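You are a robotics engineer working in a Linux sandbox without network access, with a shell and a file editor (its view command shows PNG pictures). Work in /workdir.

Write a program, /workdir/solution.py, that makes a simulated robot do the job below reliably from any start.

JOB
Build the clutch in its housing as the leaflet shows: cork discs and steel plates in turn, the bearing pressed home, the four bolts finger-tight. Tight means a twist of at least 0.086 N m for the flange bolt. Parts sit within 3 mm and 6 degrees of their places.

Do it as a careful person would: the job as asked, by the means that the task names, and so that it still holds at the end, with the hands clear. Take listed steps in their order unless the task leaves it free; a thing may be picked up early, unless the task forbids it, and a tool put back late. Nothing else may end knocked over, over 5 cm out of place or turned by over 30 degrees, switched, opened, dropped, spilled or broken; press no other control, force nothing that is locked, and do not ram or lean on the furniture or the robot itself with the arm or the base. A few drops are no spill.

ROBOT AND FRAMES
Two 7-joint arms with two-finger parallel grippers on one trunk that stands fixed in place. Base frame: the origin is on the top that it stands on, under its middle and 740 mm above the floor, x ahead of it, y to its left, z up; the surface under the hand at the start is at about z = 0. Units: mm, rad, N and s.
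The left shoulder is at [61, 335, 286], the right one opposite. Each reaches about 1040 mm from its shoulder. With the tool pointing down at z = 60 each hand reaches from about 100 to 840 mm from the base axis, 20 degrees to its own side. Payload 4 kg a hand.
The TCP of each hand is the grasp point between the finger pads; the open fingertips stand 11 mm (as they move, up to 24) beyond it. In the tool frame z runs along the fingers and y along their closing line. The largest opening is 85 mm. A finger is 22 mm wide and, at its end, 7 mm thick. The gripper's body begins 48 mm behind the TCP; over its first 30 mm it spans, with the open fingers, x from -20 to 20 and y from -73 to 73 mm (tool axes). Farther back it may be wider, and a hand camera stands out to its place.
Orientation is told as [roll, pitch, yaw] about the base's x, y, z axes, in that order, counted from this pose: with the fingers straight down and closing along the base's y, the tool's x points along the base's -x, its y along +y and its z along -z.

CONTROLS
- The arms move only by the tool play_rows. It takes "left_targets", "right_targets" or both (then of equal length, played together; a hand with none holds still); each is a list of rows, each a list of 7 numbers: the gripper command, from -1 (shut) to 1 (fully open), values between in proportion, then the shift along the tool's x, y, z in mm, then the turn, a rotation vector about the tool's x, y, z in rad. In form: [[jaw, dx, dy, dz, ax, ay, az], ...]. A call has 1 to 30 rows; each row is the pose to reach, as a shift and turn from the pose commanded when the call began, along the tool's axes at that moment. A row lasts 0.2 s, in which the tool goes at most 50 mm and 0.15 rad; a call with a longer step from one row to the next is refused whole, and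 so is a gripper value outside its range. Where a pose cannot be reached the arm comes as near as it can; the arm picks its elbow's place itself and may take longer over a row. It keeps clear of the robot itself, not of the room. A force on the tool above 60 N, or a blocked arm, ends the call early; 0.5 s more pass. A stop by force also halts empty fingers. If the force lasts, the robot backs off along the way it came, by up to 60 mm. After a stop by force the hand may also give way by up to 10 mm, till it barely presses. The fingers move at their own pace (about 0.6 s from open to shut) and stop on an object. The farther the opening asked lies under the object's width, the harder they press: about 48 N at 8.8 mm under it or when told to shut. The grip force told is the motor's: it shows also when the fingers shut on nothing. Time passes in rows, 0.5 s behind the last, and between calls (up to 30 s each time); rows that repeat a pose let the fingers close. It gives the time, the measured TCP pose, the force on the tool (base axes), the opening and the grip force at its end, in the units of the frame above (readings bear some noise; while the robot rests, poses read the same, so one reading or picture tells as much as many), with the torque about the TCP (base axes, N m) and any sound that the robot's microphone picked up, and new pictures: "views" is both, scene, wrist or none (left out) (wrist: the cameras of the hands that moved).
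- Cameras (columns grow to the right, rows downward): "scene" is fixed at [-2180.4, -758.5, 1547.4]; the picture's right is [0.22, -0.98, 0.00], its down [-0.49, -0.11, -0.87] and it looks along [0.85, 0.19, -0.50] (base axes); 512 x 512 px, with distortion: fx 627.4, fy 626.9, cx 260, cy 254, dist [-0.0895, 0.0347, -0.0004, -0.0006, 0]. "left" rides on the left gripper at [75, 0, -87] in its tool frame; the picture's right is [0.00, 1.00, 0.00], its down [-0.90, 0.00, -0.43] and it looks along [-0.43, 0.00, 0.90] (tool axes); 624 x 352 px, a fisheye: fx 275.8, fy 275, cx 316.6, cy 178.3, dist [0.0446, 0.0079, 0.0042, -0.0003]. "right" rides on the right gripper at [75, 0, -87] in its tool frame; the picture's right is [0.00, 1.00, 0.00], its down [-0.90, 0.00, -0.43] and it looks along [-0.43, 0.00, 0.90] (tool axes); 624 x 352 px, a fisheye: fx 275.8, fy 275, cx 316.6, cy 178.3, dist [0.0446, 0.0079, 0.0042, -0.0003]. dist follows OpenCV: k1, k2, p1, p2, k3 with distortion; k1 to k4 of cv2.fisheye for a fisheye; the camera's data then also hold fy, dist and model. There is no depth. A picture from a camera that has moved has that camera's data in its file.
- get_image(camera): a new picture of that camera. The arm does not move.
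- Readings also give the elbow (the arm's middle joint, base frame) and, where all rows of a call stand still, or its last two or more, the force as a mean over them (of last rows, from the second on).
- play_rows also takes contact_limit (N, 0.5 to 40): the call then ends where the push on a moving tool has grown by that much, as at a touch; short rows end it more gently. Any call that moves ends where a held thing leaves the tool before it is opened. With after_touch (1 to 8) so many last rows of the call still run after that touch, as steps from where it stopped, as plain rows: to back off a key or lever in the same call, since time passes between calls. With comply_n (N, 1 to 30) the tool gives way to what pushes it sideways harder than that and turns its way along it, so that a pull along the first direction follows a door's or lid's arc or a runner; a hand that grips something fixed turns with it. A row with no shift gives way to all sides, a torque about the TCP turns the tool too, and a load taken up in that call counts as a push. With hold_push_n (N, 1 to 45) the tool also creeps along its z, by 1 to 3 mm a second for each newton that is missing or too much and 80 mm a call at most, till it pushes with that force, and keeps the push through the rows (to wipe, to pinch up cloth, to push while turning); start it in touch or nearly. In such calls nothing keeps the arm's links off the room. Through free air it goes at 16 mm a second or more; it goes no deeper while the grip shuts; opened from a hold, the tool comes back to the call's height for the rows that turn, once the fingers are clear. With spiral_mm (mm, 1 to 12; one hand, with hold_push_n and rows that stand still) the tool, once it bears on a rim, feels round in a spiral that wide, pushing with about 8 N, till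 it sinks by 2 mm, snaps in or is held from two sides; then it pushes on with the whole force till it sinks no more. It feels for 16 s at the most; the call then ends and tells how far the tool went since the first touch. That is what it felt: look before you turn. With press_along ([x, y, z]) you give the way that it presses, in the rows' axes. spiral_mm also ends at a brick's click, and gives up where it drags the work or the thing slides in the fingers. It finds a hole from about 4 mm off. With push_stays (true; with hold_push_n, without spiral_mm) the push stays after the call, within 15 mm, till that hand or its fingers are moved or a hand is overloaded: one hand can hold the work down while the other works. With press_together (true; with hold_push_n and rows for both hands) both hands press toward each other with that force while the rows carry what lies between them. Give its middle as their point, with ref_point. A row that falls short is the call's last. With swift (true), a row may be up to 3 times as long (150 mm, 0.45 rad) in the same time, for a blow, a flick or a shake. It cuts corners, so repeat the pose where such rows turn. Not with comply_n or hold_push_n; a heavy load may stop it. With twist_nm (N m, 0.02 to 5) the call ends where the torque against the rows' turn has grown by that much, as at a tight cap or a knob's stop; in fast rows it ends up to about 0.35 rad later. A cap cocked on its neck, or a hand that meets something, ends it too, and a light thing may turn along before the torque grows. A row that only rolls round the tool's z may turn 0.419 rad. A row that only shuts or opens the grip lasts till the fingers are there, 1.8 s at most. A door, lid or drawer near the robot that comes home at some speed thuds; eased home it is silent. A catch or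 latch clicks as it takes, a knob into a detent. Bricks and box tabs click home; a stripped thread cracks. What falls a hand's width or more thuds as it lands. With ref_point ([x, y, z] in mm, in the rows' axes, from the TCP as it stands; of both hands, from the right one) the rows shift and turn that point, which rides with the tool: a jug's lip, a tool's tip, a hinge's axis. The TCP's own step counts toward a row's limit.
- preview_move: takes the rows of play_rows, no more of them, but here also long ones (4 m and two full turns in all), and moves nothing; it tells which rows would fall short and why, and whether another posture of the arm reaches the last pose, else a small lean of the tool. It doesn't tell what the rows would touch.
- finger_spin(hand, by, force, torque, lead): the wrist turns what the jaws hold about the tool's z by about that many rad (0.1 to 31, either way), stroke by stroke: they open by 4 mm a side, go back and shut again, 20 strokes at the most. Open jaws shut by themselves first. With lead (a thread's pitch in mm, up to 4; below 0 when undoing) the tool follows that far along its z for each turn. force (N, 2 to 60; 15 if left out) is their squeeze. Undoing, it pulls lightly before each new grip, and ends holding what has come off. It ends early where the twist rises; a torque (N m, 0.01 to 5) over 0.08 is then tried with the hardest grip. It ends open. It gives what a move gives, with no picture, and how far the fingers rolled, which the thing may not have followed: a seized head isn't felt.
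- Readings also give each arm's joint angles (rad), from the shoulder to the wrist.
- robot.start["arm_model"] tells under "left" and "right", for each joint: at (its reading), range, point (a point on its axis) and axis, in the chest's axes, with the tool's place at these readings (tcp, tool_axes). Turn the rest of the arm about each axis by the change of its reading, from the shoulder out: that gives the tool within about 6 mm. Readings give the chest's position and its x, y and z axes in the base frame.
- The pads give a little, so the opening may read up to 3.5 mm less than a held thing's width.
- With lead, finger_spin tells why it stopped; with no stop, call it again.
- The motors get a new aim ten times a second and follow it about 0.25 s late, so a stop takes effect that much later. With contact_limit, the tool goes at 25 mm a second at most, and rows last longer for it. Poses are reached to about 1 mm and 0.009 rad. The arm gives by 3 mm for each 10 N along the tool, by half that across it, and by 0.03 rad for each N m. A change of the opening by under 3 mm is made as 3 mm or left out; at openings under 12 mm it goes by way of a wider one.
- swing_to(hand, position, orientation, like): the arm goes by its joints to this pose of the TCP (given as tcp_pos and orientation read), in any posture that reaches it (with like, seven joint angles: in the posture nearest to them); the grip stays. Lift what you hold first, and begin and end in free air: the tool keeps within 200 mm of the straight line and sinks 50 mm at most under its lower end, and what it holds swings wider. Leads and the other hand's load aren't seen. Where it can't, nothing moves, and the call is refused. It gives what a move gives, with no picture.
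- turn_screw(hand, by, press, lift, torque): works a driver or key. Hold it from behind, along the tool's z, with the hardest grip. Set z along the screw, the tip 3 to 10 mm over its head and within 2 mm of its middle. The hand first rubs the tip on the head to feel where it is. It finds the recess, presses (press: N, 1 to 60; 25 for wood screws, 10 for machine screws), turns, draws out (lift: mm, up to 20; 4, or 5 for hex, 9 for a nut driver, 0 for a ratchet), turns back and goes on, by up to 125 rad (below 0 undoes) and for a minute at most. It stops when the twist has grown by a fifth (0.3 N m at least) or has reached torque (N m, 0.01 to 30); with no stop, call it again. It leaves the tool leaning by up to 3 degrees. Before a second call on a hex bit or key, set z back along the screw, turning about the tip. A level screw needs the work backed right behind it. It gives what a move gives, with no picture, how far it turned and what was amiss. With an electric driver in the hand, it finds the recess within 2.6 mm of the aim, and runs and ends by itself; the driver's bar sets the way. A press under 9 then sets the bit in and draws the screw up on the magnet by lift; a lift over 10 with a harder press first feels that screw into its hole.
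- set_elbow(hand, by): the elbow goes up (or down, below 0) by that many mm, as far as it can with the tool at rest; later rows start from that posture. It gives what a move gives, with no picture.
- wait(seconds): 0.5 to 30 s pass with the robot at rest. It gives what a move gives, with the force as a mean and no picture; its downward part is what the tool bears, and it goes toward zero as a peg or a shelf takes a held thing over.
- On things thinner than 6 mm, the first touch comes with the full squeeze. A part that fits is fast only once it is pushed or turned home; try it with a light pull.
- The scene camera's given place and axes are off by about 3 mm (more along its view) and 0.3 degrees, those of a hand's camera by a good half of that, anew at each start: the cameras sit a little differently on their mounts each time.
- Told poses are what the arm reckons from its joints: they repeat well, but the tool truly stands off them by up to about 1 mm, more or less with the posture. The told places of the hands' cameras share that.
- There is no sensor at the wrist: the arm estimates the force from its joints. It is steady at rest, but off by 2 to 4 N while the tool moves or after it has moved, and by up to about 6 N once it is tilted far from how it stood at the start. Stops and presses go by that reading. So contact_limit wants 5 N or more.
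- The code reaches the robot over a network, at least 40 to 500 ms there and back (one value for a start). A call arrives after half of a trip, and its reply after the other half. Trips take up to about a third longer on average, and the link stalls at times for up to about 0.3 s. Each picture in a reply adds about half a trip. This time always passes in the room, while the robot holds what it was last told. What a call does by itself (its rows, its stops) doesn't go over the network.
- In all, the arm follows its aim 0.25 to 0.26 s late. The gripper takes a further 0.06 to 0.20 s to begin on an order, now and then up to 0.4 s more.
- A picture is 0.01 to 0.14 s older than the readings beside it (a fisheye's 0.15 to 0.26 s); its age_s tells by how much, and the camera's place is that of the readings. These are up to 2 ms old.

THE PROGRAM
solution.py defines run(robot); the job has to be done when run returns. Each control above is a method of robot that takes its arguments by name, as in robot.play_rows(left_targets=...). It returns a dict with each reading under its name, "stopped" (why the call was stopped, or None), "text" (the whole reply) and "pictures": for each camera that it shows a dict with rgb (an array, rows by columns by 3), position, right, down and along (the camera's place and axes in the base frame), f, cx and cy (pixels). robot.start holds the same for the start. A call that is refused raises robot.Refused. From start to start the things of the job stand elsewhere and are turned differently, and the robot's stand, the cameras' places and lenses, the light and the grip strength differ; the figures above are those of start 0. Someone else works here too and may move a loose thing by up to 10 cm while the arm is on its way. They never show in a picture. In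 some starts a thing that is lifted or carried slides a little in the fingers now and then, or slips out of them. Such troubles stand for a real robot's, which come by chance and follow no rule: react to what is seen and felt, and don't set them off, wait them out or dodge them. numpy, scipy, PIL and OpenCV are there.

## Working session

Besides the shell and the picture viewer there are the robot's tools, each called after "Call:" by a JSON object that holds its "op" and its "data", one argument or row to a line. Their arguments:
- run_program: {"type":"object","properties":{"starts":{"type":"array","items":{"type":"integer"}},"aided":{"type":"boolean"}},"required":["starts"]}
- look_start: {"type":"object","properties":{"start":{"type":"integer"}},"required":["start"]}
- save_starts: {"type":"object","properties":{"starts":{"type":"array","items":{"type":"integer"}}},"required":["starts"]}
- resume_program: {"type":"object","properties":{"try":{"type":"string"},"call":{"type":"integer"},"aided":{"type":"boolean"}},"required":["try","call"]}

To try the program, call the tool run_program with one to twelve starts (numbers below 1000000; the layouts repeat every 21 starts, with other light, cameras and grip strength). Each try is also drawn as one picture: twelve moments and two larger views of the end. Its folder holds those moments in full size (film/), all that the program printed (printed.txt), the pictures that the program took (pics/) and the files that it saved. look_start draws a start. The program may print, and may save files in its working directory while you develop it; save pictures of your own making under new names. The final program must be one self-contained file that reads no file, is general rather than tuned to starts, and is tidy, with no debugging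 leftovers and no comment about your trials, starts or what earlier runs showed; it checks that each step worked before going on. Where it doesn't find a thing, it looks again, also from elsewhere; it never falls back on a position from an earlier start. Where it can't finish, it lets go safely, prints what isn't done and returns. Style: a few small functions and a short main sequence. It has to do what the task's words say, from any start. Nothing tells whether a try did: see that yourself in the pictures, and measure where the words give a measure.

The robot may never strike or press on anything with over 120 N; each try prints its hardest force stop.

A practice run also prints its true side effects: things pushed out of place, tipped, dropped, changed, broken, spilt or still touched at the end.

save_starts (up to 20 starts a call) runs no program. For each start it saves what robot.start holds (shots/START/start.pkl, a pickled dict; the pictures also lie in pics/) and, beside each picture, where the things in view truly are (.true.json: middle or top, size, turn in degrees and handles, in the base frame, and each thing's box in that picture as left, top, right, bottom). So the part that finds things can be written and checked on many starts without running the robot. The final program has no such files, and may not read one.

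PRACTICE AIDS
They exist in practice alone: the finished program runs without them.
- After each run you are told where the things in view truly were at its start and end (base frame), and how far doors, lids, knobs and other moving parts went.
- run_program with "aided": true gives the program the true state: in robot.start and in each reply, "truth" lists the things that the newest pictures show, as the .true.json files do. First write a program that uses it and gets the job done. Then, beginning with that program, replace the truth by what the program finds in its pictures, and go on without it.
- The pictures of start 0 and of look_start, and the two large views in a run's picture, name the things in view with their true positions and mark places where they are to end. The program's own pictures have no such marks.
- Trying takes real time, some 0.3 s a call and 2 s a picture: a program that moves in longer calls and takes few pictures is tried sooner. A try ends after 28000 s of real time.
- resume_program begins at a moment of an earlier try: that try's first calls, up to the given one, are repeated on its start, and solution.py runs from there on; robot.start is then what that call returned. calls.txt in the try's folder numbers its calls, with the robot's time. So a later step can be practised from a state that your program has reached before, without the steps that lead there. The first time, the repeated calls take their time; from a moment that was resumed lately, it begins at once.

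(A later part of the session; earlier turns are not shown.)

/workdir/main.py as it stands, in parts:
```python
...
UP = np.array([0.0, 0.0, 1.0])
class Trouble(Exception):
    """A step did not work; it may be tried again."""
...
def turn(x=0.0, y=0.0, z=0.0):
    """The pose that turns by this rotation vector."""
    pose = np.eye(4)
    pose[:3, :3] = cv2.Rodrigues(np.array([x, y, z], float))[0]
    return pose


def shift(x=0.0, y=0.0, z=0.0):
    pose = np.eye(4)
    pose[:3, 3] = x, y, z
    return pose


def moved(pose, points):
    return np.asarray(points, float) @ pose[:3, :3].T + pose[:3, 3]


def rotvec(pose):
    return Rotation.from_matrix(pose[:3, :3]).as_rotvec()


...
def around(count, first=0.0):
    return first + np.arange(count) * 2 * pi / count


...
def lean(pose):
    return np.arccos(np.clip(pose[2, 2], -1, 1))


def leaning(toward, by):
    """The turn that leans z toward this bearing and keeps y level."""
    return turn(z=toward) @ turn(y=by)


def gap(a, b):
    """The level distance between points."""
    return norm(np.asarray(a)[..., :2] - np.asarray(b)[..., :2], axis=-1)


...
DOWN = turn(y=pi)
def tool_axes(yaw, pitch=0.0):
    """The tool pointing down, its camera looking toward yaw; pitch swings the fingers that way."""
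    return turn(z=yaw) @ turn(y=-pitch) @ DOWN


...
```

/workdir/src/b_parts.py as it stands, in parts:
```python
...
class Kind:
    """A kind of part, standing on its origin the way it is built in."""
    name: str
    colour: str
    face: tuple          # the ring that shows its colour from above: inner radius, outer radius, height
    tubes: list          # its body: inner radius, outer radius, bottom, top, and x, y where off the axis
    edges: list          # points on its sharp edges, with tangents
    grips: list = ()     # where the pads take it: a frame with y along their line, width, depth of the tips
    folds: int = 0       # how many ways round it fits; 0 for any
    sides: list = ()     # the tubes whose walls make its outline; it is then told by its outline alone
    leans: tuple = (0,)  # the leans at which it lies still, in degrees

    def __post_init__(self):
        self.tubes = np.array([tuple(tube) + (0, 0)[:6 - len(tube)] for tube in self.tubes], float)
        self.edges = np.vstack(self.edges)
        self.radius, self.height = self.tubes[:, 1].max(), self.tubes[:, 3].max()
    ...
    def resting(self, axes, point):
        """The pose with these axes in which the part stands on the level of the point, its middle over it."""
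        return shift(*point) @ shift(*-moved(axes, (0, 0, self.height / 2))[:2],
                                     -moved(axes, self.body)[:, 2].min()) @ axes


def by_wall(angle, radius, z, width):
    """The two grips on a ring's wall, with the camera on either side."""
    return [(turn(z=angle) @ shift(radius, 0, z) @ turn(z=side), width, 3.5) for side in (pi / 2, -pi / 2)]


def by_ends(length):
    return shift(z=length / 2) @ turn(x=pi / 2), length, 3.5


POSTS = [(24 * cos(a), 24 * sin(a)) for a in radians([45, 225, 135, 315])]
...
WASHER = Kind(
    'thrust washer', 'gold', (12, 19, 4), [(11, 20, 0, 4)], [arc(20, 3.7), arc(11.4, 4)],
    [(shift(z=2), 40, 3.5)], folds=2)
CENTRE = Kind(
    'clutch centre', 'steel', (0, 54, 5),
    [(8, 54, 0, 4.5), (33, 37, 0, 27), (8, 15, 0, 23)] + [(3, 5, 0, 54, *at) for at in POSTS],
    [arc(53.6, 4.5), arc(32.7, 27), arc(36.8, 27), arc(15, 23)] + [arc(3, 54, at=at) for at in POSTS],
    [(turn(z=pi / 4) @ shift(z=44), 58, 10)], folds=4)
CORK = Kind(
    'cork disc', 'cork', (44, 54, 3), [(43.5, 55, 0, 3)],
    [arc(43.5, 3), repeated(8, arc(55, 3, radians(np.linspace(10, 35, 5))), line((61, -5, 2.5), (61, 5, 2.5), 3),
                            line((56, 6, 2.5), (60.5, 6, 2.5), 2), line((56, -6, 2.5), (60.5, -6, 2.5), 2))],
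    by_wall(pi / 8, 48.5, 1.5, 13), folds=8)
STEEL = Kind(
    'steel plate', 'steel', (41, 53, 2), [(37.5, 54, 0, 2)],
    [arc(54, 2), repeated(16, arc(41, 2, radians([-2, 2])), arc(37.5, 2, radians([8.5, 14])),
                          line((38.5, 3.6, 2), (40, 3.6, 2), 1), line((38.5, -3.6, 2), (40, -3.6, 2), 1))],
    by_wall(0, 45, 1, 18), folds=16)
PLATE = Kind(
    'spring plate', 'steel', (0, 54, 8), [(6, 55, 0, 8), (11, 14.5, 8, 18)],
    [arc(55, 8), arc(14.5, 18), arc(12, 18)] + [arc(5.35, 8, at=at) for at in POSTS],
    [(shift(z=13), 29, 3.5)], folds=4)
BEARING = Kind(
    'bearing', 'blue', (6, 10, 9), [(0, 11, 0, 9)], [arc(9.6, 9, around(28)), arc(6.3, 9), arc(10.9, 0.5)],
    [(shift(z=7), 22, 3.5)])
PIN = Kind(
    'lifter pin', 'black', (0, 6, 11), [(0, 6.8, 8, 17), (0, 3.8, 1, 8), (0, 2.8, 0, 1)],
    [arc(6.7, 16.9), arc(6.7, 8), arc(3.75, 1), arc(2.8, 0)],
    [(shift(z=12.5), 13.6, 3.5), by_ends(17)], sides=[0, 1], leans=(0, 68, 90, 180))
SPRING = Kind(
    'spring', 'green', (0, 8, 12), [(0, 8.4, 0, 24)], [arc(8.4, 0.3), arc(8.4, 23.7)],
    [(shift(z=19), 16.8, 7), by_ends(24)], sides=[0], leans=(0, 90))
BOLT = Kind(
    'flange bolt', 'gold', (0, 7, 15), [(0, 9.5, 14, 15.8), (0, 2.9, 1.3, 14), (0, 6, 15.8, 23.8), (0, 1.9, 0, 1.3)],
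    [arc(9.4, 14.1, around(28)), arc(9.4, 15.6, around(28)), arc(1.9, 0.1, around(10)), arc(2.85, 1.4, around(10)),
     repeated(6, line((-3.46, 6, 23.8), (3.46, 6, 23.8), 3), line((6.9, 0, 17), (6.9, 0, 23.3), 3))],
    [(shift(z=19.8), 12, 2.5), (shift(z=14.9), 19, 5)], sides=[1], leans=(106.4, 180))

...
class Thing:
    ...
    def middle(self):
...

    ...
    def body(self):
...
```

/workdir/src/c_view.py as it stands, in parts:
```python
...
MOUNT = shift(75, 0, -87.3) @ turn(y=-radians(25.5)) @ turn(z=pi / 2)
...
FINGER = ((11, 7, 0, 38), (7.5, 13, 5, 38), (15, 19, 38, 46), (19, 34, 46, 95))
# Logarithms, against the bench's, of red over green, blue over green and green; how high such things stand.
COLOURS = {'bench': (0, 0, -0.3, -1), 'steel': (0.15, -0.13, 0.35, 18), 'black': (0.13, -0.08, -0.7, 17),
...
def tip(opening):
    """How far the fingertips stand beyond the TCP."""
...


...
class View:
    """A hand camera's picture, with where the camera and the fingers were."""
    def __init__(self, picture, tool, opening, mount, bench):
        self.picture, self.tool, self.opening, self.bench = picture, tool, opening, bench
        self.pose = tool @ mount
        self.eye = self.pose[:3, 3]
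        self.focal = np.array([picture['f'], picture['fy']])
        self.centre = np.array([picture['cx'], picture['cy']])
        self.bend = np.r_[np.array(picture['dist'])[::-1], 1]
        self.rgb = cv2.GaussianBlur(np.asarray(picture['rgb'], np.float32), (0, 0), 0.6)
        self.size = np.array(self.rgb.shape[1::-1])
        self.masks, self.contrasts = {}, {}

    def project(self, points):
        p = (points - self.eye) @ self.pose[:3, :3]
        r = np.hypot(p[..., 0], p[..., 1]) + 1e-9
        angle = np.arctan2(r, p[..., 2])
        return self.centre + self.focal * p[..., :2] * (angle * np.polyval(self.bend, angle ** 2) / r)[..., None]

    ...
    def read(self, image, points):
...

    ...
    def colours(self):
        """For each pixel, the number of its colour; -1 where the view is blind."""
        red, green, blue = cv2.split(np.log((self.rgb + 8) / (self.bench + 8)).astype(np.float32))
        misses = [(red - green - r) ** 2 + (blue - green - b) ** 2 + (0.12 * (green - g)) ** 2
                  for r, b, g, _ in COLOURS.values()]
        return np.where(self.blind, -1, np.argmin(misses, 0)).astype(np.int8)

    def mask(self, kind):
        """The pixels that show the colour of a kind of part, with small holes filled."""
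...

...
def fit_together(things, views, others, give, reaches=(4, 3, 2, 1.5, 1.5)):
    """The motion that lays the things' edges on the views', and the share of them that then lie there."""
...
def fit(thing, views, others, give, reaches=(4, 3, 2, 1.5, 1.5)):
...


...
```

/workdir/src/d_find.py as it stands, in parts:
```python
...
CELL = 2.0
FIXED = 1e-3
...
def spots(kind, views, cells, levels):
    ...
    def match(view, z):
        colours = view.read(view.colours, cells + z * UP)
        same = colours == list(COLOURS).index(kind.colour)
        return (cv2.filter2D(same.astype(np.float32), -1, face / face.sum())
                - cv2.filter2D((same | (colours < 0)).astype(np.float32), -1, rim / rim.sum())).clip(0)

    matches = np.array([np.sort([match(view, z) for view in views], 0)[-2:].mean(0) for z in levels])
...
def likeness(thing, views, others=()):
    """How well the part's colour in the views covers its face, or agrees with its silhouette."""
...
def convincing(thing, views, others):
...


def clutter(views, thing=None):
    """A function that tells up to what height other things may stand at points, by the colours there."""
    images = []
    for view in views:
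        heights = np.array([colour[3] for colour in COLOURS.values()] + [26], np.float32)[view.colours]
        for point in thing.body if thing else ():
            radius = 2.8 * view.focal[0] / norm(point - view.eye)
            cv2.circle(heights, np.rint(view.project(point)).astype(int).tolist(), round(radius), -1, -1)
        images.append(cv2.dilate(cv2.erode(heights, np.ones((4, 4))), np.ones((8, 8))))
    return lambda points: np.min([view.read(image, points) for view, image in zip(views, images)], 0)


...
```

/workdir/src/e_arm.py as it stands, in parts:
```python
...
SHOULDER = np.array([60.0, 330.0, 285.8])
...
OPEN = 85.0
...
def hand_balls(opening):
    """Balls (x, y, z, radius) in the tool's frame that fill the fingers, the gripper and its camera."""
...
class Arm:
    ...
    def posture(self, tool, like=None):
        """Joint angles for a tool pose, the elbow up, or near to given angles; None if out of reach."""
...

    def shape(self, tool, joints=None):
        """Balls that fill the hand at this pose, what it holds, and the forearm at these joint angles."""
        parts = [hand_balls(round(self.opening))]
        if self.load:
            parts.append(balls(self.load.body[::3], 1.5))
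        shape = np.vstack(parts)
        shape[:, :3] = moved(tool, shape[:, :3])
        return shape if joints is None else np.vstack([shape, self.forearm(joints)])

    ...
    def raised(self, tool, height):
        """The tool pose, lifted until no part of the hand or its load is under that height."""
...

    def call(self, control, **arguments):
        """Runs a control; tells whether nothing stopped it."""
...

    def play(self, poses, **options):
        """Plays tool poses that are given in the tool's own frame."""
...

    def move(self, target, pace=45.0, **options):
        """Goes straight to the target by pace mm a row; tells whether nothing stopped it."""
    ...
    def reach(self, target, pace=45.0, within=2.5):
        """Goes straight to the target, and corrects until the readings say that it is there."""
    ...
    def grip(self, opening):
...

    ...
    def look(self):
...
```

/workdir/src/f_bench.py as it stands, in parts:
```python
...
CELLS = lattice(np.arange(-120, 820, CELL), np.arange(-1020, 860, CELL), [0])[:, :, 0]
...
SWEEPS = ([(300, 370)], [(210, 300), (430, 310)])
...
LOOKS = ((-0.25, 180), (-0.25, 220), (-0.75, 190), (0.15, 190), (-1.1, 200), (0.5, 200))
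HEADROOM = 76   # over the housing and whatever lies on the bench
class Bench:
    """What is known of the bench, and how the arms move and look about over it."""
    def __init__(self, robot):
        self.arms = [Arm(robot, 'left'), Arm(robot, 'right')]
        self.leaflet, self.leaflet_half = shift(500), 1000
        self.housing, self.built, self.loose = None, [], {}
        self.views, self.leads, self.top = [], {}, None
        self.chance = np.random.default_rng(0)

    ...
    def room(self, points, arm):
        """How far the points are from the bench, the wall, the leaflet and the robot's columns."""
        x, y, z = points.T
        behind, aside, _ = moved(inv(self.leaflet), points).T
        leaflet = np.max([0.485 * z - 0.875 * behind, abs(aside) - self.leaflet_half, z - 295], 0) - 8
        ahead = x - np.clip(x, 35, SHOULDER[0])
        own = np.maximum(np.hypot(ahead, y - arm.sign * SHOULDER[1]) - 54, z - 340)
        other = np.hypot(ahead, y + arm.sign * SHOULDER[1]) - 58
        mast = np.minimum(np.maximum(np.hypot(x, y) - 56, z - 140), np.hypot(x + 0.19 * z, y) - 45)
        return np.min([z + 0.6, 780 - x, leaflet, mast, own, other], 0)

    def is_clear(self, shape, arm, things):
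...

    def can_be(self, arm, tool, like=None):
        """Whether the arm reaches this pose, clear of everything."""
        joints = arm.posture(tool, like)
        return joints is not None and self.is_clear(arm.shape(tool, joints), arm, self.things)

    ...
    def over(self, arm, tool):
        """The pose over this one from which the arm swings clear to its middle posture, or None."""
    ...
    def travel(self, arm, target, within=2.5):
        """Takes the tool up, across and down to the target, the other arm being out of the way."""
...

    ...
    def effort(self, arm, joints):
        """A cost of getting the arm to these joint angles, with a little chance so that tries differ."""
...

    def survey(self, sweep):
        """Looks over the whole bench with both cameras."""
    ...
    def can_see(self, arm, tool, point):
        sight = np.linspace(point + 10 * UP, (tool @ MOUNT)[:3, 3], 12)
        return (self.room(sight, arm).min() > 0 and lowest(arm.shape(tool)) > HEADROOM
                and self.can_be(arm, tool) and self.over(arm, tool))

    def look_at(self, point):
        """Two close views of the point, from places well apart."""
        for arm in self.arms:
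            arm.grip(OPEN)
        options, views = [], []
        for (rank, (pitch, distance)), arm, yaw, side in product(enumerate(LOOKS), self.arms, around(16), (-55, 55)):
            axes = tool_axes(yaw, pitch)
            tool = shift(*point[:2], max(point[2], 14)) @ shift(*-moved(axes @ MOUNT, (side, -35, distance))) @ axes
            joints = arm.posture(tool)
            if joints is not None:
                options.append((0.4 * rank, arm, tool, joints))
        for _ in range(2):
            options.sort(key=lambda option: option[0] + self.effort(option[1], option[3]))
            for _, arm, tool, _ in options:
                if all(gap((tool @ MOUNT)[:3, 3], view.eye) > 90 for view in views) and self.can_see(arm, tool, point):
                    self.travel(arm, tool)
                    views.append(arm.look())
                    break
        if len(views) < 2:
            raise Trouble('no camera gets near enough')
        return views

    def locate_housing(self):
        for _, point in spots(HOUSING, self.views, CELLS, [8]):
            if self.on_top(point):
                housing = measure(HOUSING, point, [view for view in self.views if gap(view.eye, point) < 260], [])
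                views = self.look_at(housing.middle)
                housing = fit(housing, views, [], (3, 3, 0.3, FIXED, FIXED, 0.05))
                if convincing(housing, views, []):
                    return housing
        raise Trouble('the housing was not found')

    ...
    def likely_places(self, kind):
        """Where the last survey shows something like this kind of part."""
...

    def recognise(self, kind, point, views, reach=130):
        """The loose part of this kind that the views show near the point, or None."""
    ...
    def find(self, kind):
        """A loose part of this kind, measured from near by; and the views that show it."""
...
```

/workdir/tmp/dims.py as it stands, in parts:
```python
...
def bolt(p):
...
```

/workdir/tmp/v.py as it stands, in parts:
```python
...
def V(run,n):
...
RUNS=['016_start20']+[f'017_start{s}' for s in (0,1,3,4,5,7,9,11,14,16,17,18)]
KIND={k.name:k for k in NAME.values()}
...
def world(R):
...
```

```bash
cd /workdir; python - <<'E'
p='src/c_view.py';s=open(p).read()
a=s.index("# Logarithms, against");b=s.index("DISC =")
s=s[:a]+'''# How high things of a colour stand; its shades, as logarithms of red / green, blue / green and green against the bench's.
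COLOURS = {'bench': (-1, (0, 0, -0.3)), 'steel': (18, (0.15, -0.13, 0.35)), 'black': (17, (0.13, -0.08, -0.7)),
           'cork': (15, (0.36, -0.3, 0)), 'wood': (13, (0.36, -0.5, 0.3)), 'gold': (20, (0.36, -0.76, 0)),
           'green': (25, (-0.24, -0.42, -0.4)), 'red': (21, (0.9, -0.15, -0.5)),
           'blue': (10, (-0.08, 0.17, -0.3), (0.09, 0.05, 0.5))}
'''+s[b:]
s=s.replace("""        misses = [(red - green - r) ** 2 + (blue - green - b) ** 2 + (0.12 * (green - g)) ** 2
                  for r, b, g, _ in COLOURS.values()]""","""        misses = [np.min([(red - green - r) ** 2 + (blue - green - b) ** 2 + (0.12 * (green - g)) ** 2
                          for r, b, g in shades], 0) for _, *shades in COLOURS.values()]""")
s=s.replace("""        self.picture, self.tool, self.opening, self.bench = picture, tool, opening, bench
""","""        self.picture, self.tool, self.opening, self.mount, self.bench = picture, tool, opening, mount, bench
""")
s=s.replace('''    def project(self''','''    def from_tool(self):
        """The same view in the tool's frame."""
        return View(self.picture, np.eye(4), self.opening, self.mount, self.bench)

    def project(self''')
open(p,'w').write(s)

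p='src/d_find.py';s=open(p).read()
s=s.replace("[colour[3] for colour in COLOURS.values()]","[colour[0] for colour in COLOURS.values()]")
s=s.replace("""        same = colours == list(COLOURS).index(kind.colour)
        return (cv2.filter2D(same.astype(np.float32), -1, face / face.sum())
                - cv2.filter2D((same | (colours < 0)).astype(np.float32), -1, rim / rim.sum())).clip(0)""","""        same = colours == list(COLOURS).index(kind.colour)
        alike = view.read(view.mask(kind), cells + z * UP) > 0 if kind.small else same
        return (cv2.filter2D(same.astype(np.float32), -1, face / face.sum())
                - cv2.filter2D((alike | (colours < 0)).astype(np.float32), -1, rim / rim.sum())).clip(0)""")
open(p,'w').write(s)

p='src/e_arm.py';s=open(p).read()
s=s.replace('''    def shape(self, tool, joints=None):
        """Balls that fill the hand at this pose, what it holds, and the forearm at these joint angles."""
        parts = [hand_balls(round(self.opening))]''','''    def shape(self, tool, joints=None, opening=None):
        """Balls that fill the hand at this pose, what it holds, and the forearm at these joint angles."""
        parts = [hand_balls(round(self.opening if opening is None else opening))]''')
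open(p,'w').write(s)

p='src/f_bench.py';s=open(p).read()
s=s.replace("""        mast = np.minimum(np.maximum(np.hypot(x, y) - 56, z - 140), np.hypot(x + 0.19 * z, y) - 45)
        return np.min([z + 0.6, 780 - x, leaflet, mast, own, other], 0)""","""        foot = np.maximum(np.hypot(x, y) - 55, z - 100)
        bracket = np.max([abs(x) - 79, abs(y) - 32, abs(z - 102) - 24], 0)
        return np.min([z + 0.6, 780 - x, leaflet, own, other, foot, bracket, np.hypot(x + 0.19 * z, y) - 36], 0)""")
s=s.replace('''    def can_be(self, arm, tool, like=None):''','''    def can_be(self, arm, tool, like=None, opening=None):''')
s=s.replace("self.is_clear(arm.shape(tool, joints), arm, self.things)","self.is_clear(arm.shape(tool, joints, opening), arm, self.things)")
a=s.index("    def look_at(");b=s.index("    def locate_housing(")
s=s[:a]+'''    def look_at(self, point, sides=(120, 0, 120)):
        """Close views of the point from places well apart, each about so far to one side of it."""
        point, options, views = np.r_[point[:2], max(point[2], 14)], [], []
        for arm in self.arms:
            arm.grip(OPEN)
            for (rank, (pitch, distance)), yaw, side in product(enumerate(LOOKS), around(16), (-120, -60, 0, 60, 120)):
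                axes = tool_axes(yaw, pitch)
                tool = shift(*point - moved(axes @ MOUNT, (side, -35, distance))) @ axes
                joints = arm.posture(tool)
                if joints is not None:
                    options.append((0.4 * rank, gap((tool @ MOUNT)[:3, 3], point), arm, tool, joints))
        for side in sides:
            options.sort(key=lambda option: option[0] + abs(option[1] - side) / 80 + self.effort(option[2], option[4]))
            for _, _, arm, tool, _ in options:
                if all(gap((tool @ MOUNT)[:3, 3], view.eye) > 100 for view in views) and self.can_see(arm, tool, point):
                    self.travel(arm, tool)
                    views.append(arm.look())
                    break
        if len(views) < 2:
            raise Trouble('no camera gets near enough')
        return views

'''+s[b:]
s=s.replace("sight = np.linspace(point + 10 * UP, (tool @ MOUNT)[:3, 3], 12)\n        return (self.room(sight, arm).min() > 0 and","sight = np.linspace(point + 10 * UP, (tool @ MOUNT)[:3, 3], 16)\n        return (self.room(sight, arm).min() > 5 and")
s+='''
    def free_spots(self, radius):
        """Bare places on the bench with room round them, those that both arms reach well first."""
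        taken = sum(view.read(view.colours, CELLS) > 0 for view in self.views) > 1
        room = CELL * cv2.distanceTransform((self.top & ~taken).astype(np.uint8), cv2.DIST_L2, 5)
        for point, size in self.put_aside:
            room = np.minimum(room, gap(CELLS, point) - size)
        bases = np.array([gap(CELLS, SHOULDER * (1, arm.sign, 1)) for arm in self.arms])
        cost = ((280 - bases.min(0)).clip(0) + 0.3 * (bases.max(0) - 650).clip(0) + (bases.min(0) - 520).clip(0)
                + 3 * (radius + 60 - room).clip(0) + 1e4 * (room < radius + 25))
        found = []
        while len(found) < 6 and cost.min() < 1e4:
            found.append(CELLS.reshape(-1, 3)[cost.argmin()])
            cost[gap(CELLS, found[-1]) < 150] = 1e4
        return found
'''
s=s.replace("self.views, self.leads, self.top = [], {}, None","self.views, self.leads, self.put_aside, self.top = [], {}, [], None")
open(p,'w').write(s)
E
cat > src/g_plan.py <<'E'


# ---------------------------------------------------------------- choosing a grasp

RELEASE = 6   # by how much the fingers open to let go


@dataclass
class Grasp:
    tool: np.ndarray   # in the part's frame
    width: float
    cost: float


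@dataclass
class Plan:
    cost: float
    arm: Arm
    grasp: Grasp
    opening: float     # of the fingers as they come down round the part
    start: np.ndarray  # the part's pose, turned as it is taken
    end: np.ndarray    # its pose when it is let go


@cache
def grasps(kind):
    """The ways in which the pads can hold a part without the hand touching it elsewhere."""
    found = []
    for (frame, width, depth, cost), pitch, offset, share in product(
            kind.grips, radians(range(-165, 181, 15)), (0, 4, -4, 8.5, -8.5), (1, 0.7)):
        tool = frame @ turn(y=-pitch) @ DOWN @ shift(-offset, 0, share * depth - tip(width))
        hand = hand_balls(round(width))
        if (kind.distance(moved(tool, hand[:, :3])) - hand[:, 3]).min() > -1.2:
            found.append(Grasp(tool, width, cost + 0.03 * abs(offset) + 0.5 * (1 - share)))
    return found


def awkwardness(tool):
    """A cost of leaning the tool, the more with its camera underneath."""
    return 0.6 * np.arccos(np.clip(-tool[..., 2, 2], -1, 1)) + np.maximum(0, -tool[..., 2, 0])


def by_ease(bench, arm, poses, grasp):
    """Those poses of the part at which the arm can hold it so, as (cost, pose), the easiest first."""
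    options = []
    for pose in poses:
        tool = pose @ grasp.tool
        joints = arm.posture(tool) if tool[2, 2] < 0.05 else None
        if joints is not None:
            options.append((awkwardness(tool) + bench.effort(arm, joints), pose))
    return sorted(options, key=lambda option: option[0])


def best_start(bench, arm, thing, grasp, heights):
    """The cheapest way of getting the fingers round the thing: cost, its pose as turned, and their opening."""
    others = [other for other in bench.things if other is not thing]
    turns = [thing.pose @ turn(z=angle) for angle in around(thing.kind.folds or 16)]
    found = []
    for cost, pose in by_ease(bench, arm, turns, grasp):
        tool = pose @ grasp.tool
        for extra, opening in ((0, grasp.width + 12), (0.25, grasp.width + 7)):
            if found and cost + extra > min(found)[0]:
                continue
            shape = np.vstack([arm.shape(tool, arm.posture(tool), width) for width in (grasp.width, opening)])
            low = shape[shape[:, 2] < 28]
            fingers = arm.shape(tool, None, opening)[:, :3]
            if (bench.is_clear(shape, arm, others) and (heights(low[:, :3]) < low[:, 2] - low[:, 3] + 0.8).all()
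                    and all(thing.distance(fingers + lift * UP).min() > 0.5 for lift in (0, 4, 8, 14))
                    and bench.over(arm, tool)):
                found.append((cost + extra, len(found), pose, opening))
    return min(found, default=None)


def best_end(bench, arm, thing, grasp, goals, lifts):
    """The cheapest of the goals, raised by the least of the lifts at which the fingers have room to open."""
    others = [other for other in bench.things if other is not thing]

    def has_room(tool):
        joints = arm.posture(tool)
        return joints is not None and all(bench.is_clear(arm.shape(tool, joints, width), arm, others)
                                          for width in (grasp.width + RELEASE, grasp.width))

    found = []
    for cost, goal in by_ease(bench, arm, goals, grasp):
        if (not found or cost < min(found)[0]) and has_room(shift(z=lifts[-1]) @ goal @ grasp.tool):
            lift = next(lift for lift in lifts if has_room(shift(z=lift) @ goal @ grasp.tool))
            if bench.over(arm, shift(z=lift) @ goal @ grasp.tool):
                found.append((cost + 0.03 * lift, len(found), shift(z=lift) @ goal))
    return min(found, default=None)


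def plan_move(bench, thing, views, goals, lifts):
    """The cheapest arm and grasp that take the thing to one of the goals, or None."""
    heights, best = clutter(views, thing), None
    turns = np.array([thing.pose @ turn(z=angle) for angle in around(thing.kind.folds or 16)])
    bounds = [(grasp.cost + awkwardness(turns @ grasp.tool).min() + awkwardness(np.array(goals) @ grasp.tool).min(), grasp)
              for grasp in grasps(thing.kind)]
    for (bound, grasp), arm in product(sorted(bounds, key=lambda item: item[0]), bench.arms):
        if best and bound + 0.5 > best.cost:
            break
        start = best_start(bench, arm, thing, grasp, heights)
        end = start and best_end(bench, arm, thing, grasp, goals, lifts)
        if end and (not best or grasp.cost + start[0] + end[0] < best.cost):
            best = Plan(grasp.cost + start[0] + end[0], arm, grasp, start[3], start[2], end[2])
    return best
E
cat > src/h_job.py <<'E'


# ---------------------------------------------------------------- the job

@dataclass
class Step:
    """A step of the leaflet. Heights are those of the part's underside."""
    kind: Kind
    level: float     # where it ends
    mouth: float     # where it first meets what guides it down
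    highest: float   # from where it slides home by itself
    at: tuple = (0, 0)


STEPS = [Step(WASHER, 34, 62, 42), Step(CENTRE, 38, 62, 41),
         *[Step(STEEL if k % 2 else CORK, 41.5 + 2.5 * k + 0.5 * (k % 2), 68, 77) for k in range(7)],
         Step(PLATE, 59.5, 92, 87), Step(BEARING, 71.5, 77.5, 75), Step(PIN, 72.5, 80.5, 77.5),
         *[Step(SPRING, 67.5, 92, 86, at) for at in POSTS], *[Step(BOLT, 84, 92, 87, at) for at in POSTS]]
BOLT_TIGHT = 78
TRIES = 6


def seat(bench, step):
    """The pose in which the step's part ends: the cork discs follow the housing, the others the centre."""
    base = next((thing for thing in bench.built if thing.kind is CENTRE and step.kind is not CORK), bench.housing)
    return shift(z=bench.housing.pose[2, 3] + step.level - base.pose[2, 3]) @ base.pose @ shift(*step.at)


def clutch_as_seen(bench, views, kind, held=()):
    """The motion from where the clutch is reckoned to be to where the views show it; its centre has some play."""
    change, _ = fit_together([bench.housing, *bench.built], views, held, (1.5, 1.5, 0.7, 0.002, 0.002, 0.01))
    housing, *built = [Thing(thing.kind, change @ thing.pose) for thing in (bench.housing, *bench.built)]
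    inner = [thing for thing in built if thing.kind not in (WASHER, CORK, STEEL)]
    if inner and kind is not CORK:
        others = [housing, *held, *(thing for thing in built if thing not in inner)]
        change = fit_together(inner, views, others, (0.4, 0.4, 0.1, FIXED, FIXED, 0.03))[0] @ change
    return change


def is_held(arm, grasp):
    return abs(arm.opening + 1 - grasp.width) < 4


def pick_up(bench, thing, plan):
    arm, kind = plan.arm, thing.kind
    others = [other for other in bench.things if other is not thing]
    arm.grip(plan.opening)
    bench.travel(arm, shift(z=28) @ plan.start @ plan.grasp.tool)
    view = arm.look()
    seen = fit(thing, [view], others, (1.5, 1.5, 0.2, FIXED, FIXED, 0.05), (3, 2, 1.5, 1.5))
    if seen.score < 0.3 or likeness(seen, [view], others) < 0.35:
        raise Trouble(f'the {kind.name} is no longer there')
    pose = seen.pose @ inv(thing.pose) @ plan.start
    tool = pose @ plan.grasp.tool
    arm.reach(shift(z=18) @ tool, 10, within=0.4)
    arm.move(tool, 5, contact_limit=15)
    if arm.pose[2, 3] > tool[2, 3] + 1.5:
        raise Trouble(f'the fingers met something beside the {kind.name}')
    miss = inv(tool) @ arm.pose
    arm.grip(0)
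    if not is_held(arm, plan.grasp):
        arm.grip(plan.opening)
        raise Trouble(f'the fingers missed the {kind.name}')
    arm.load = Thing(kind, shift(-miss[0, 3], 0, -miss[2, 3]) @ inv(plan.grasp.tool))
    bench.loose.pop(kind, None)
    arm.reach(shift(z=30) @ tool, 10)


def look_at_load(arm, grasp):
    """A view from the arm, with the pose of its load measured anew."""
    if not is_held(arm, grasp):
        raise Trouble(f'the {arm.load.kind.name} slipped out')
    view = arm.look()
    give = (0.7, 0.3, 0.7, 0.02, 0.1, 0.03) if arm.load.kind.small else (2, 2, 2, 0.08, 0.08, 0.08)
    arm.load = fit(arm.load, [view.from_tool()], [], give)
    return view


def let_go(arm, width):
    arm.grip(width + RELEASE)
    arm.load = None
    arm.move(shift(z=35) @ arm.pose, 12)


def put_in(bench, step, plan):
    """Lines the held part up over its seat, lowers it in and lets it go."""
    arm, end = plan.arm, plan.end
    above = max(step.mouth - end[2, 3], 0)
    bench.travel(arm, shift(z=above + 15) @ end @ inv(arm.load.pose))
    for _ in range(3):
        for height in (above + 5, above + 2.5):
            view = look_at_load(arm, plan.grasp)
            end = clutch_as_seen(bench, [view], step.kind, [Thing(step.kind, arm.pose @ arm.load.pose)]) @ plan.end
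            arm.reach(shift(z=height) @ end @ inv(arm.load.pose), 6, within=0.25)
        arm.move(end @ inv(arm.load.pose), 4, contact_limit=18)
        if (arm.pose @ arm.load.pose)[2, 3] > step.highest + 1:
            arm.play([np.eye(4)] * 3, hold_push_n=10, spiral_mm=2.5, press_along=(-arm.pose[2, :3]).tolist())
        if (arm.pose @ arm.load.pose)[2, 3] < step.highest + 1:
            return let_go(arm, plan.grasp.width)
        arm.move(shift(z=10) @ arm.pose, 6)
    raise Trouble(f'the {step.kind.name} does not go in')


def put_down(bench, plan, pose):
    """Stands the held part on the bench."""
    arm = plan.arm
    bench.travel(arm, shift(z=20) @ pose @ inv(arm.load.pose))
    look_at_load(arm, plan.grasp)
    arm.reach(shift(z=8) @ pose @ inv(arm.load.pose), 8, within=0.5)
    arm.move(pose @ inv(arm.load.pose), 3, contact_limit=10)
    thing = Thing(arm.load.kind, pose)
    let_go(arm, plan.grasp.width)
    bench.likely_places(thing.kind).insert(0, thing.middle)
    bench.put_aside.append((thing.middle, thing.kind.radius))
    if not thing.kind.small:
        bench.loose[thing.kind] = thing


def set_aside(bench, thing, views):
    """Moves the thing to a bare place, upright if the grasp allows that, else lying."""
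    kind = thing.kind
    for rest, spot in product(radians(kind.leans[:2]), bench.free_spots(kind.radius)):
        turns = [leaning(toward, rest) @ turn(z=angle) for toward in around(12)
                 for angle in (around(kind.folds or 8) if rest else [0])]
        plan = plan_move(bench, thing, views, [kind.resting(axes, spot) for axes in turns], (-0.5, 3, 6, 9) if rest or not kind.small else (-0.5,))
        if plan:
            pick_up(bench, thing, plan)
            return put_down(bench, plan, plan.end)
    raise Trouble(f'no grasp was found for the {kind.name}')


def rider(bench, ring, views):
    """A small part that lies on the ring or close by it on its rest, or None."""
    for kind in (PIN, BEARING, SPRING, BOLT):
        thing = bench.recognise(kind, ring.middle, views, 70)
        if thing and thing.body[:, 2].min() > 7 and ring.distance(thing.body).min() < 5:
            return thing
    return None


def is_home(bench, step, pose):
    """Whether the part lies at its seat."""
    views = bench.look_at(moved(pose, (0, 0, step.kind.height)), (60, 60))
    there = Thing(step.kind, clutch_as_seen(bench, views, step.kind, [Thing(step.kind, pose)]) @ pose)
    seen = fit(there, views, bench.things, (0.5, 0.5, 2, 0.02, 0.02, 0.04), (3, 2, 1.5, 1.5))
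    if not convincing(seen, views, bench.things) or abs(seen.pose[2, 3] - there.pose[2, 3]) > 2:
        return False
    bench.built.append(Thing(step.kind, pose @ turn(z=rotvec(inv(there.pose) @ seen.pose)[2] * (step.kind is CENTRE))))
    return True


def build_in(bench, step):
    """Finds the step's part and puts it in; tells whether it then lies at its seat."""
    kind = step.kind
    thing, views = bench.find(kind)
    bench.likely_places(kind).insert(0, thing.middle)
    if kind in bench.loose:
        bench.loose[kind] = thing
    obstacle = rider(bench, thing, views) if kind in (CORK, STEEL) else None
    if obstacle:
        set_aside(bench, obstacle, views)
        return False
    goals = [seat(bench, step) @ turn(z=angle) for angle in around(kind.folds if kind.folds > 2 else 16)]
    plan = plan_move(bench, thing, views, goals, np.arange(-0.5, step.highest - step.level, 1.0))
    if not plan:
        set_aside(bench, thing, views)
        return False
    pick_up(bench, thing, plan)
    bench.likely_places(kind).pop(0)
    put_in(bench, step, plan)
    return is_home(bench, step, seat(bench, step))


def over_top(bench, thing, height, opening):
    """An arm and the pose in which its fingertips point down at that height over the thing's underside."""
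    options = []
    for arm, yaw in product(bench.arms, around(16, np.arctan2(*bench.housing.pose[1::-1, 0]))):
        tool = shift(*moved(thing.pose, (0, 0, height + tip(opening)))) @ tool_axes(yaw)
        if bench.can_be(arm, tool, None, opening) and bench.over(arm, tool):
            options.append((bench.effort(arm, arm.posture(tool)) + abs(arm.posture(tool)[6]), arm, tool))
    if not options:
        raise Trouble(f'no hand gets over the {thing.kind.name}')
    return min(options, key=lambda option: option[0])[1:]


def come_down_on(bench, thing, height, opening):
    """Brings the fingertips down to that height over the thing's underside, lined up on it."""
    arm, tool = over_top(bench, thing, height, opening)
    arm.grip(opening)
    bench.travel(arm, shift(z=20) @ tool)
    tool = clutch_as_seen(bench, [arm.look()], thing.kind) @ tool
    arm.reach(shift(z=10) @ tool, 8, within=0.3)
    arm.move(tool, 4, contact_limit=15)
    return arm


def press_home(bench, bearing):
    """Pushes the bearing with the shut fingertips until it snaps in."""
    arm = come_down_on(bench, bearing, BEARING.height + 2, 0)
    for force in (30, 45, 45):
        if not any('snap' in other.heard for other in bench.arms):
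            arm.play([np.eye(4)] * 15, hold_push_n=force)
    if not any('snap' in other.heard for other in bench.arms):
        arm.play([shift(z=depth) for depth in (1, 2, 3, 3, 3)])
    arm.move(shift(z=45) @ arm.pose, 12)
    if not any('snap' in other.heard for other in bench.arms):
        raise Trouble('the bearing did not snap home')
    return True


def tighten(bench, bolt):
    """Spins the bolt down until the fingers can turn it no farther with well over the twist that is asked."""
    arm = come_down_on(bench, bolt, 17.8, 21)
    top, tight = arm.pose[2, 3], False
    for _ in range(10):
        near = top - arm.pose[2, 3] > bolt.pose[2, 3] - BOLT_TIGHT - 1.5
        arm.call(arm.robot.finger_spin, hand=arm.side, by=6 if near else 15, lead=1.0, torque=0.17)
        tight = 'torque asked' in arm.reply['text'] and abs(arm.reply['fingers rolled']) < 0.15
        if tight:
            break
    bolt.pose = shift(z=arm.pose[2, 3] - top) @ bolt.pose
    arm.asked = arm.opening
    arm.move(shift(z=35) @ arm.pose, 12)
    if not tight or bolt.pose[2, 3] > BOLT_TIGHT + 2:
        raise Trouble('the bolt is not tight')
    bolt.pose[2, 3] = BOLT_TIGHT
    return True


def prepare(bench):
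    """Learns where the large things are, and lifts the spring plate off whatever it lies on."""
    plate, views = bench.find(PLATE)
    bench.loose[PLATE] = plate
    bench.likely_places(PLATE).insert(0, plate.middle)
    if CENTRE not in bench.loose:
        bench.loose[CENTRE] = bench.find(CENTRE)[0]
        bench.likely_places(CENTRE).insert(0, bench.loose[CENTRE].middle)
    if plate.middle[2] > PLATE.height / 2 + 2:
        set_aside(bench, plate, views)
    return True


def free_hands(bench):
    """Puts down whatever a hand still holds, and lifts the hands off the work."""
    for arm in bench.arms:
        if arm.load and arm.opening > 4:
            kind = arm.load.kind
            axes = shift(*-(arm.pose @ arm.load.pose)[:3, 3]) @ arm.pose @ arm.load.pose
            raise Trouble('held')
        arm.load = None
        arm.move(arm.raised(arm.pose, HEADROOM), 15)


def persist(action, bench, *arguments):
    """Tries an action until it has worked."""
    for _ in range(TRIES):
        try:
            if action(bench, *arguments):
                return
        except (Trouble, bench.arms[0].robot.Refused) as trouble:
            print(f'Trying again: {trouble}')
            free_hands(bench)
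    raise Trouble('too many tries failed')


def run(robot):
    bench, todo = Bench(robot), list(STEPS)
    try:
        bench.survey(SWEEPS[0])
        bench.housing = bench.locate_housing()
        persist(prepare, bench)
        while todo:
            if todo[0].kind is BEARING:
                bench.survey(SWEEPS[0])
            persist(build_in, bench, todo[0])
            if todo[0].kind in (BEARING, BOLT):
                persist(press_home if todo[0].kind is BEARING else tighten, bench, bench.built[-1])
            todo.pop(0)
        print('The clutch is built.')
    except Trouble as trouble:
        print(f"Stopped: {trouble}. Not done: {', '.join(step.kind.name for step in todo)}.")
E
python - <<'E'
p='/workdir/src/b_parts.py';s=open(p).read()
s=s.replace("width, depth of the tips","width, depth of the tips, cost")
s=s.replace("@ turn(z=side), width, 3.5) for side","@ turn(z=side), width, 3.5, 0) for side")
s=s.replace("turn(x=pi / 2), length, 3.5","turn(x=pi / 2), length, 3.5, 1")
s=s.replace("[(shift(z=2), 40, 3.5)]","[(shift(z=2), 40, 3.5, 0)]").replace("58, 10)]","58, 10, 0)]").replace("29, 3.5)]","29, 3.5, 0)]").replace("22, 3.5)]","22, 3.5, 0)]")
s=s.replace("13.6, 3.5)","13.6, 3.5, 0)").replace("16.8, 7)","16.8, 7, 0)").replace("[(shift(z=19.8), 12, 2.5), (shift(z=14.9), 19, 5)], sides=[1], leans=(106.4, 180))","[(shift(z=19.8), 12, 2.5, 0), (shift(z=14.9), 19, 5, 1.5), by_ends(23.8)], folds=2, sides=[1], leans=(106.4, 180))")
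open(p,'w').write(s)
E
sh build.sh; cd tmp; rm -f w_*.pkl; cat > pl.py <<'E'
from v import *
from multiprocessing import Pool
only=sys.argv[1].split(',') if len(sys.argv)>1 and sys.argv[1] else None
def tdesc(T): return f"tilt{np.degrees(np.arccos(-T[2,2])):.0f}{'u' if T[2,0]<-.1 else ''}"
def one(R):
    b,looks,tr=world(R);out=[];res=[r for r in pickle.load(open('ev.pkl','rb')) if r[1]==R];cnt={}
    for name,_,ns,m,T,p in res:
        k=KIND[name]
        if only and not any(o==name.split()[-1] or o==name for o in only): continue
        if m is None: continue
        pose=m[0]
        if k is PIN and T and T['tilt']==0: pose=shift(*Thing(k,pose).middle[:2],T['centre'][2]-9)
        t=Thing(k,pose);i=[j for j,s in enumerate(STEPS) if s.kind is k];i=i[cnt.get(k,0)%len(i)];cnt[k]=cnt.get(k,0)+1
        b.built=[]
        for s in STEPS[:i]: b.built.append(Thing(s.kind,seat(b,s)@shift(z=-6*(s.kind is BOLT))))
        st=STEPS[i];vs=[V(R,n) for n in ns];t0=time.process_time()
        goals=[seat(b,st)@turn(z=a) for a in around(k.folds if k.folds>2 else 16)]
        pl=plan_move(b,t,vs,goals,np.arange(-.5,st.highest-st.level,1.));dt=time.process_time()-t0
        out.append((name,f"{R[9:]} {t.middle.round()} l{np.degrees(lean(t.pose)):.0f} "+(f"{pl.arm.side[0]} w{pl.grasp.width} o{pl.opening} {tdesc(pl.start@pl.grasp.tool)}>{tdesc(pl.end@pl.grasp.tool)} z{pl.end[2,3]:.1f} c{pl.cost:.1f}" if pl else 'NONE')+f' {dt:.1f}s',pl.cost if pl else 99))
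    return out
if __name__=='__main__':
    print({k.name:len(grasps(k)) for k in KIND.values()})
    res=sum(Pool(2).map(one,RUNS),[])
    for name in KIND:
        rs=sorted([r for r in res if r[0]==name],key=lambda r:r[2])
        if rs:
            print('==',name,len(rs),'none',sum(r[2]==99 for r in rs))
            for r in rs[:1]+rs[len(rs)//2:][:1]+rs[-3-sum(r[2]==99 for r in rs):][:9]: print('  ',r[1])
E
timeout 500 python ev.py | grep -v "no truth" | grep -v "OFF.*pin"
```

```text
thrust washer 13 of 13 mean [0.47 0.4  0.91 0.   0.91 1.   0.54] min [0.85 1.  ]
clutch centre 13 of 13 mean [0.35 0.41 0.08 0.04 0.82 0.63 5.55] min [0.71 0.53]
cork disc 13 of 13 mean [0.43 0.38 0.49 0.   0.77 0.82 1.77] min [0.54 0.76]
   MISS steel plate 017_start4 [33, 34] [396. -65.  13.] 0
   MISS steel plate 017_start5 [31, 32] [396. -65.  13.] 0
   MISS steel plate 017_start9 [31, 32] [ 253. -466.   13.] 0
   OFF 017_start17 [27, 28] steel plate [ 274.5 -160.9   13. ] lean 0.0 yaw 6.6 s0.54 [276.0, -159.0, 13.0] 0
steel plate 36 of 39 mean [0.57 0.49 0.05 0.   0.81 0.98 1.39] min [0.45 0.71]
spring plate 13 of 13 mean [0.48 0.55 0.26 0.12 0.86 0.79 3.71] min [0.65 0.77]
   OFF 017_start17 [33, 34] bearing [ 526.8 -110.2    4.5] lean 0.0 yaw 2.1 s0.73 [527.0, -108.0, 5.0] 0
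bearing 13 of 13 mean [0.55 0.54 0.5  0.   0.75 0.98 0.66] min [0.68 0.91]
lifter pin 13 of 13 mean [  0.59   0.46   4.95 114.02   0.91   0.75   2.11] min [0.7  0.69]
   MISS spring 017_start0 [39, 40] [ 81. -45.  12.] 0
   OFF 017_start3 [47, 48] spring [116.3 456.8  10.9] lean 12.4 yaw 31.7 s0.74 [117.0, 457.0, 12.0] 0
spring 51 of 52 mean [0.49 0.47 0.09 0.24 0.71 0.83 0.91] min [0.44 0.78]
   OFF 017_start5 [19, 20] flange bolt [ 134.6 -270.4   10.2] lean 106.4 yaw 71.8 s0.61 [134.0, -270.0, 10.0] 112
   OFF 017_start17 [23, 24] flange bolt [   1.9 -217.9   10.2] lean 106.4 yaw 126.5 s0.79 [4.0, -217.0, 10.0] 107
   OFF 017_start18 [19, 20] flange bolt [ 214.7 -636.4   10.2] lean 106.4 yaw -82.4 s0.61 [215.0, -637.0, 10.0] 112
flange bolt 44 of 52 mean [0.49 0.39 0.21 0.83 0.72 0.81 2.58] min [0.58 0.74]
```

```bash
cd /workdir/tmp; timeout 570 python pl.py
```

```text
{'thrust washer': 240, 'clutch centre': 120, 'cork disc': 208, 'steel plate': 296, 'spring plate': 38, 'bearing': 240, 'lifter pin': 480, 'spring': 480, 'flange bolt': 670}
```

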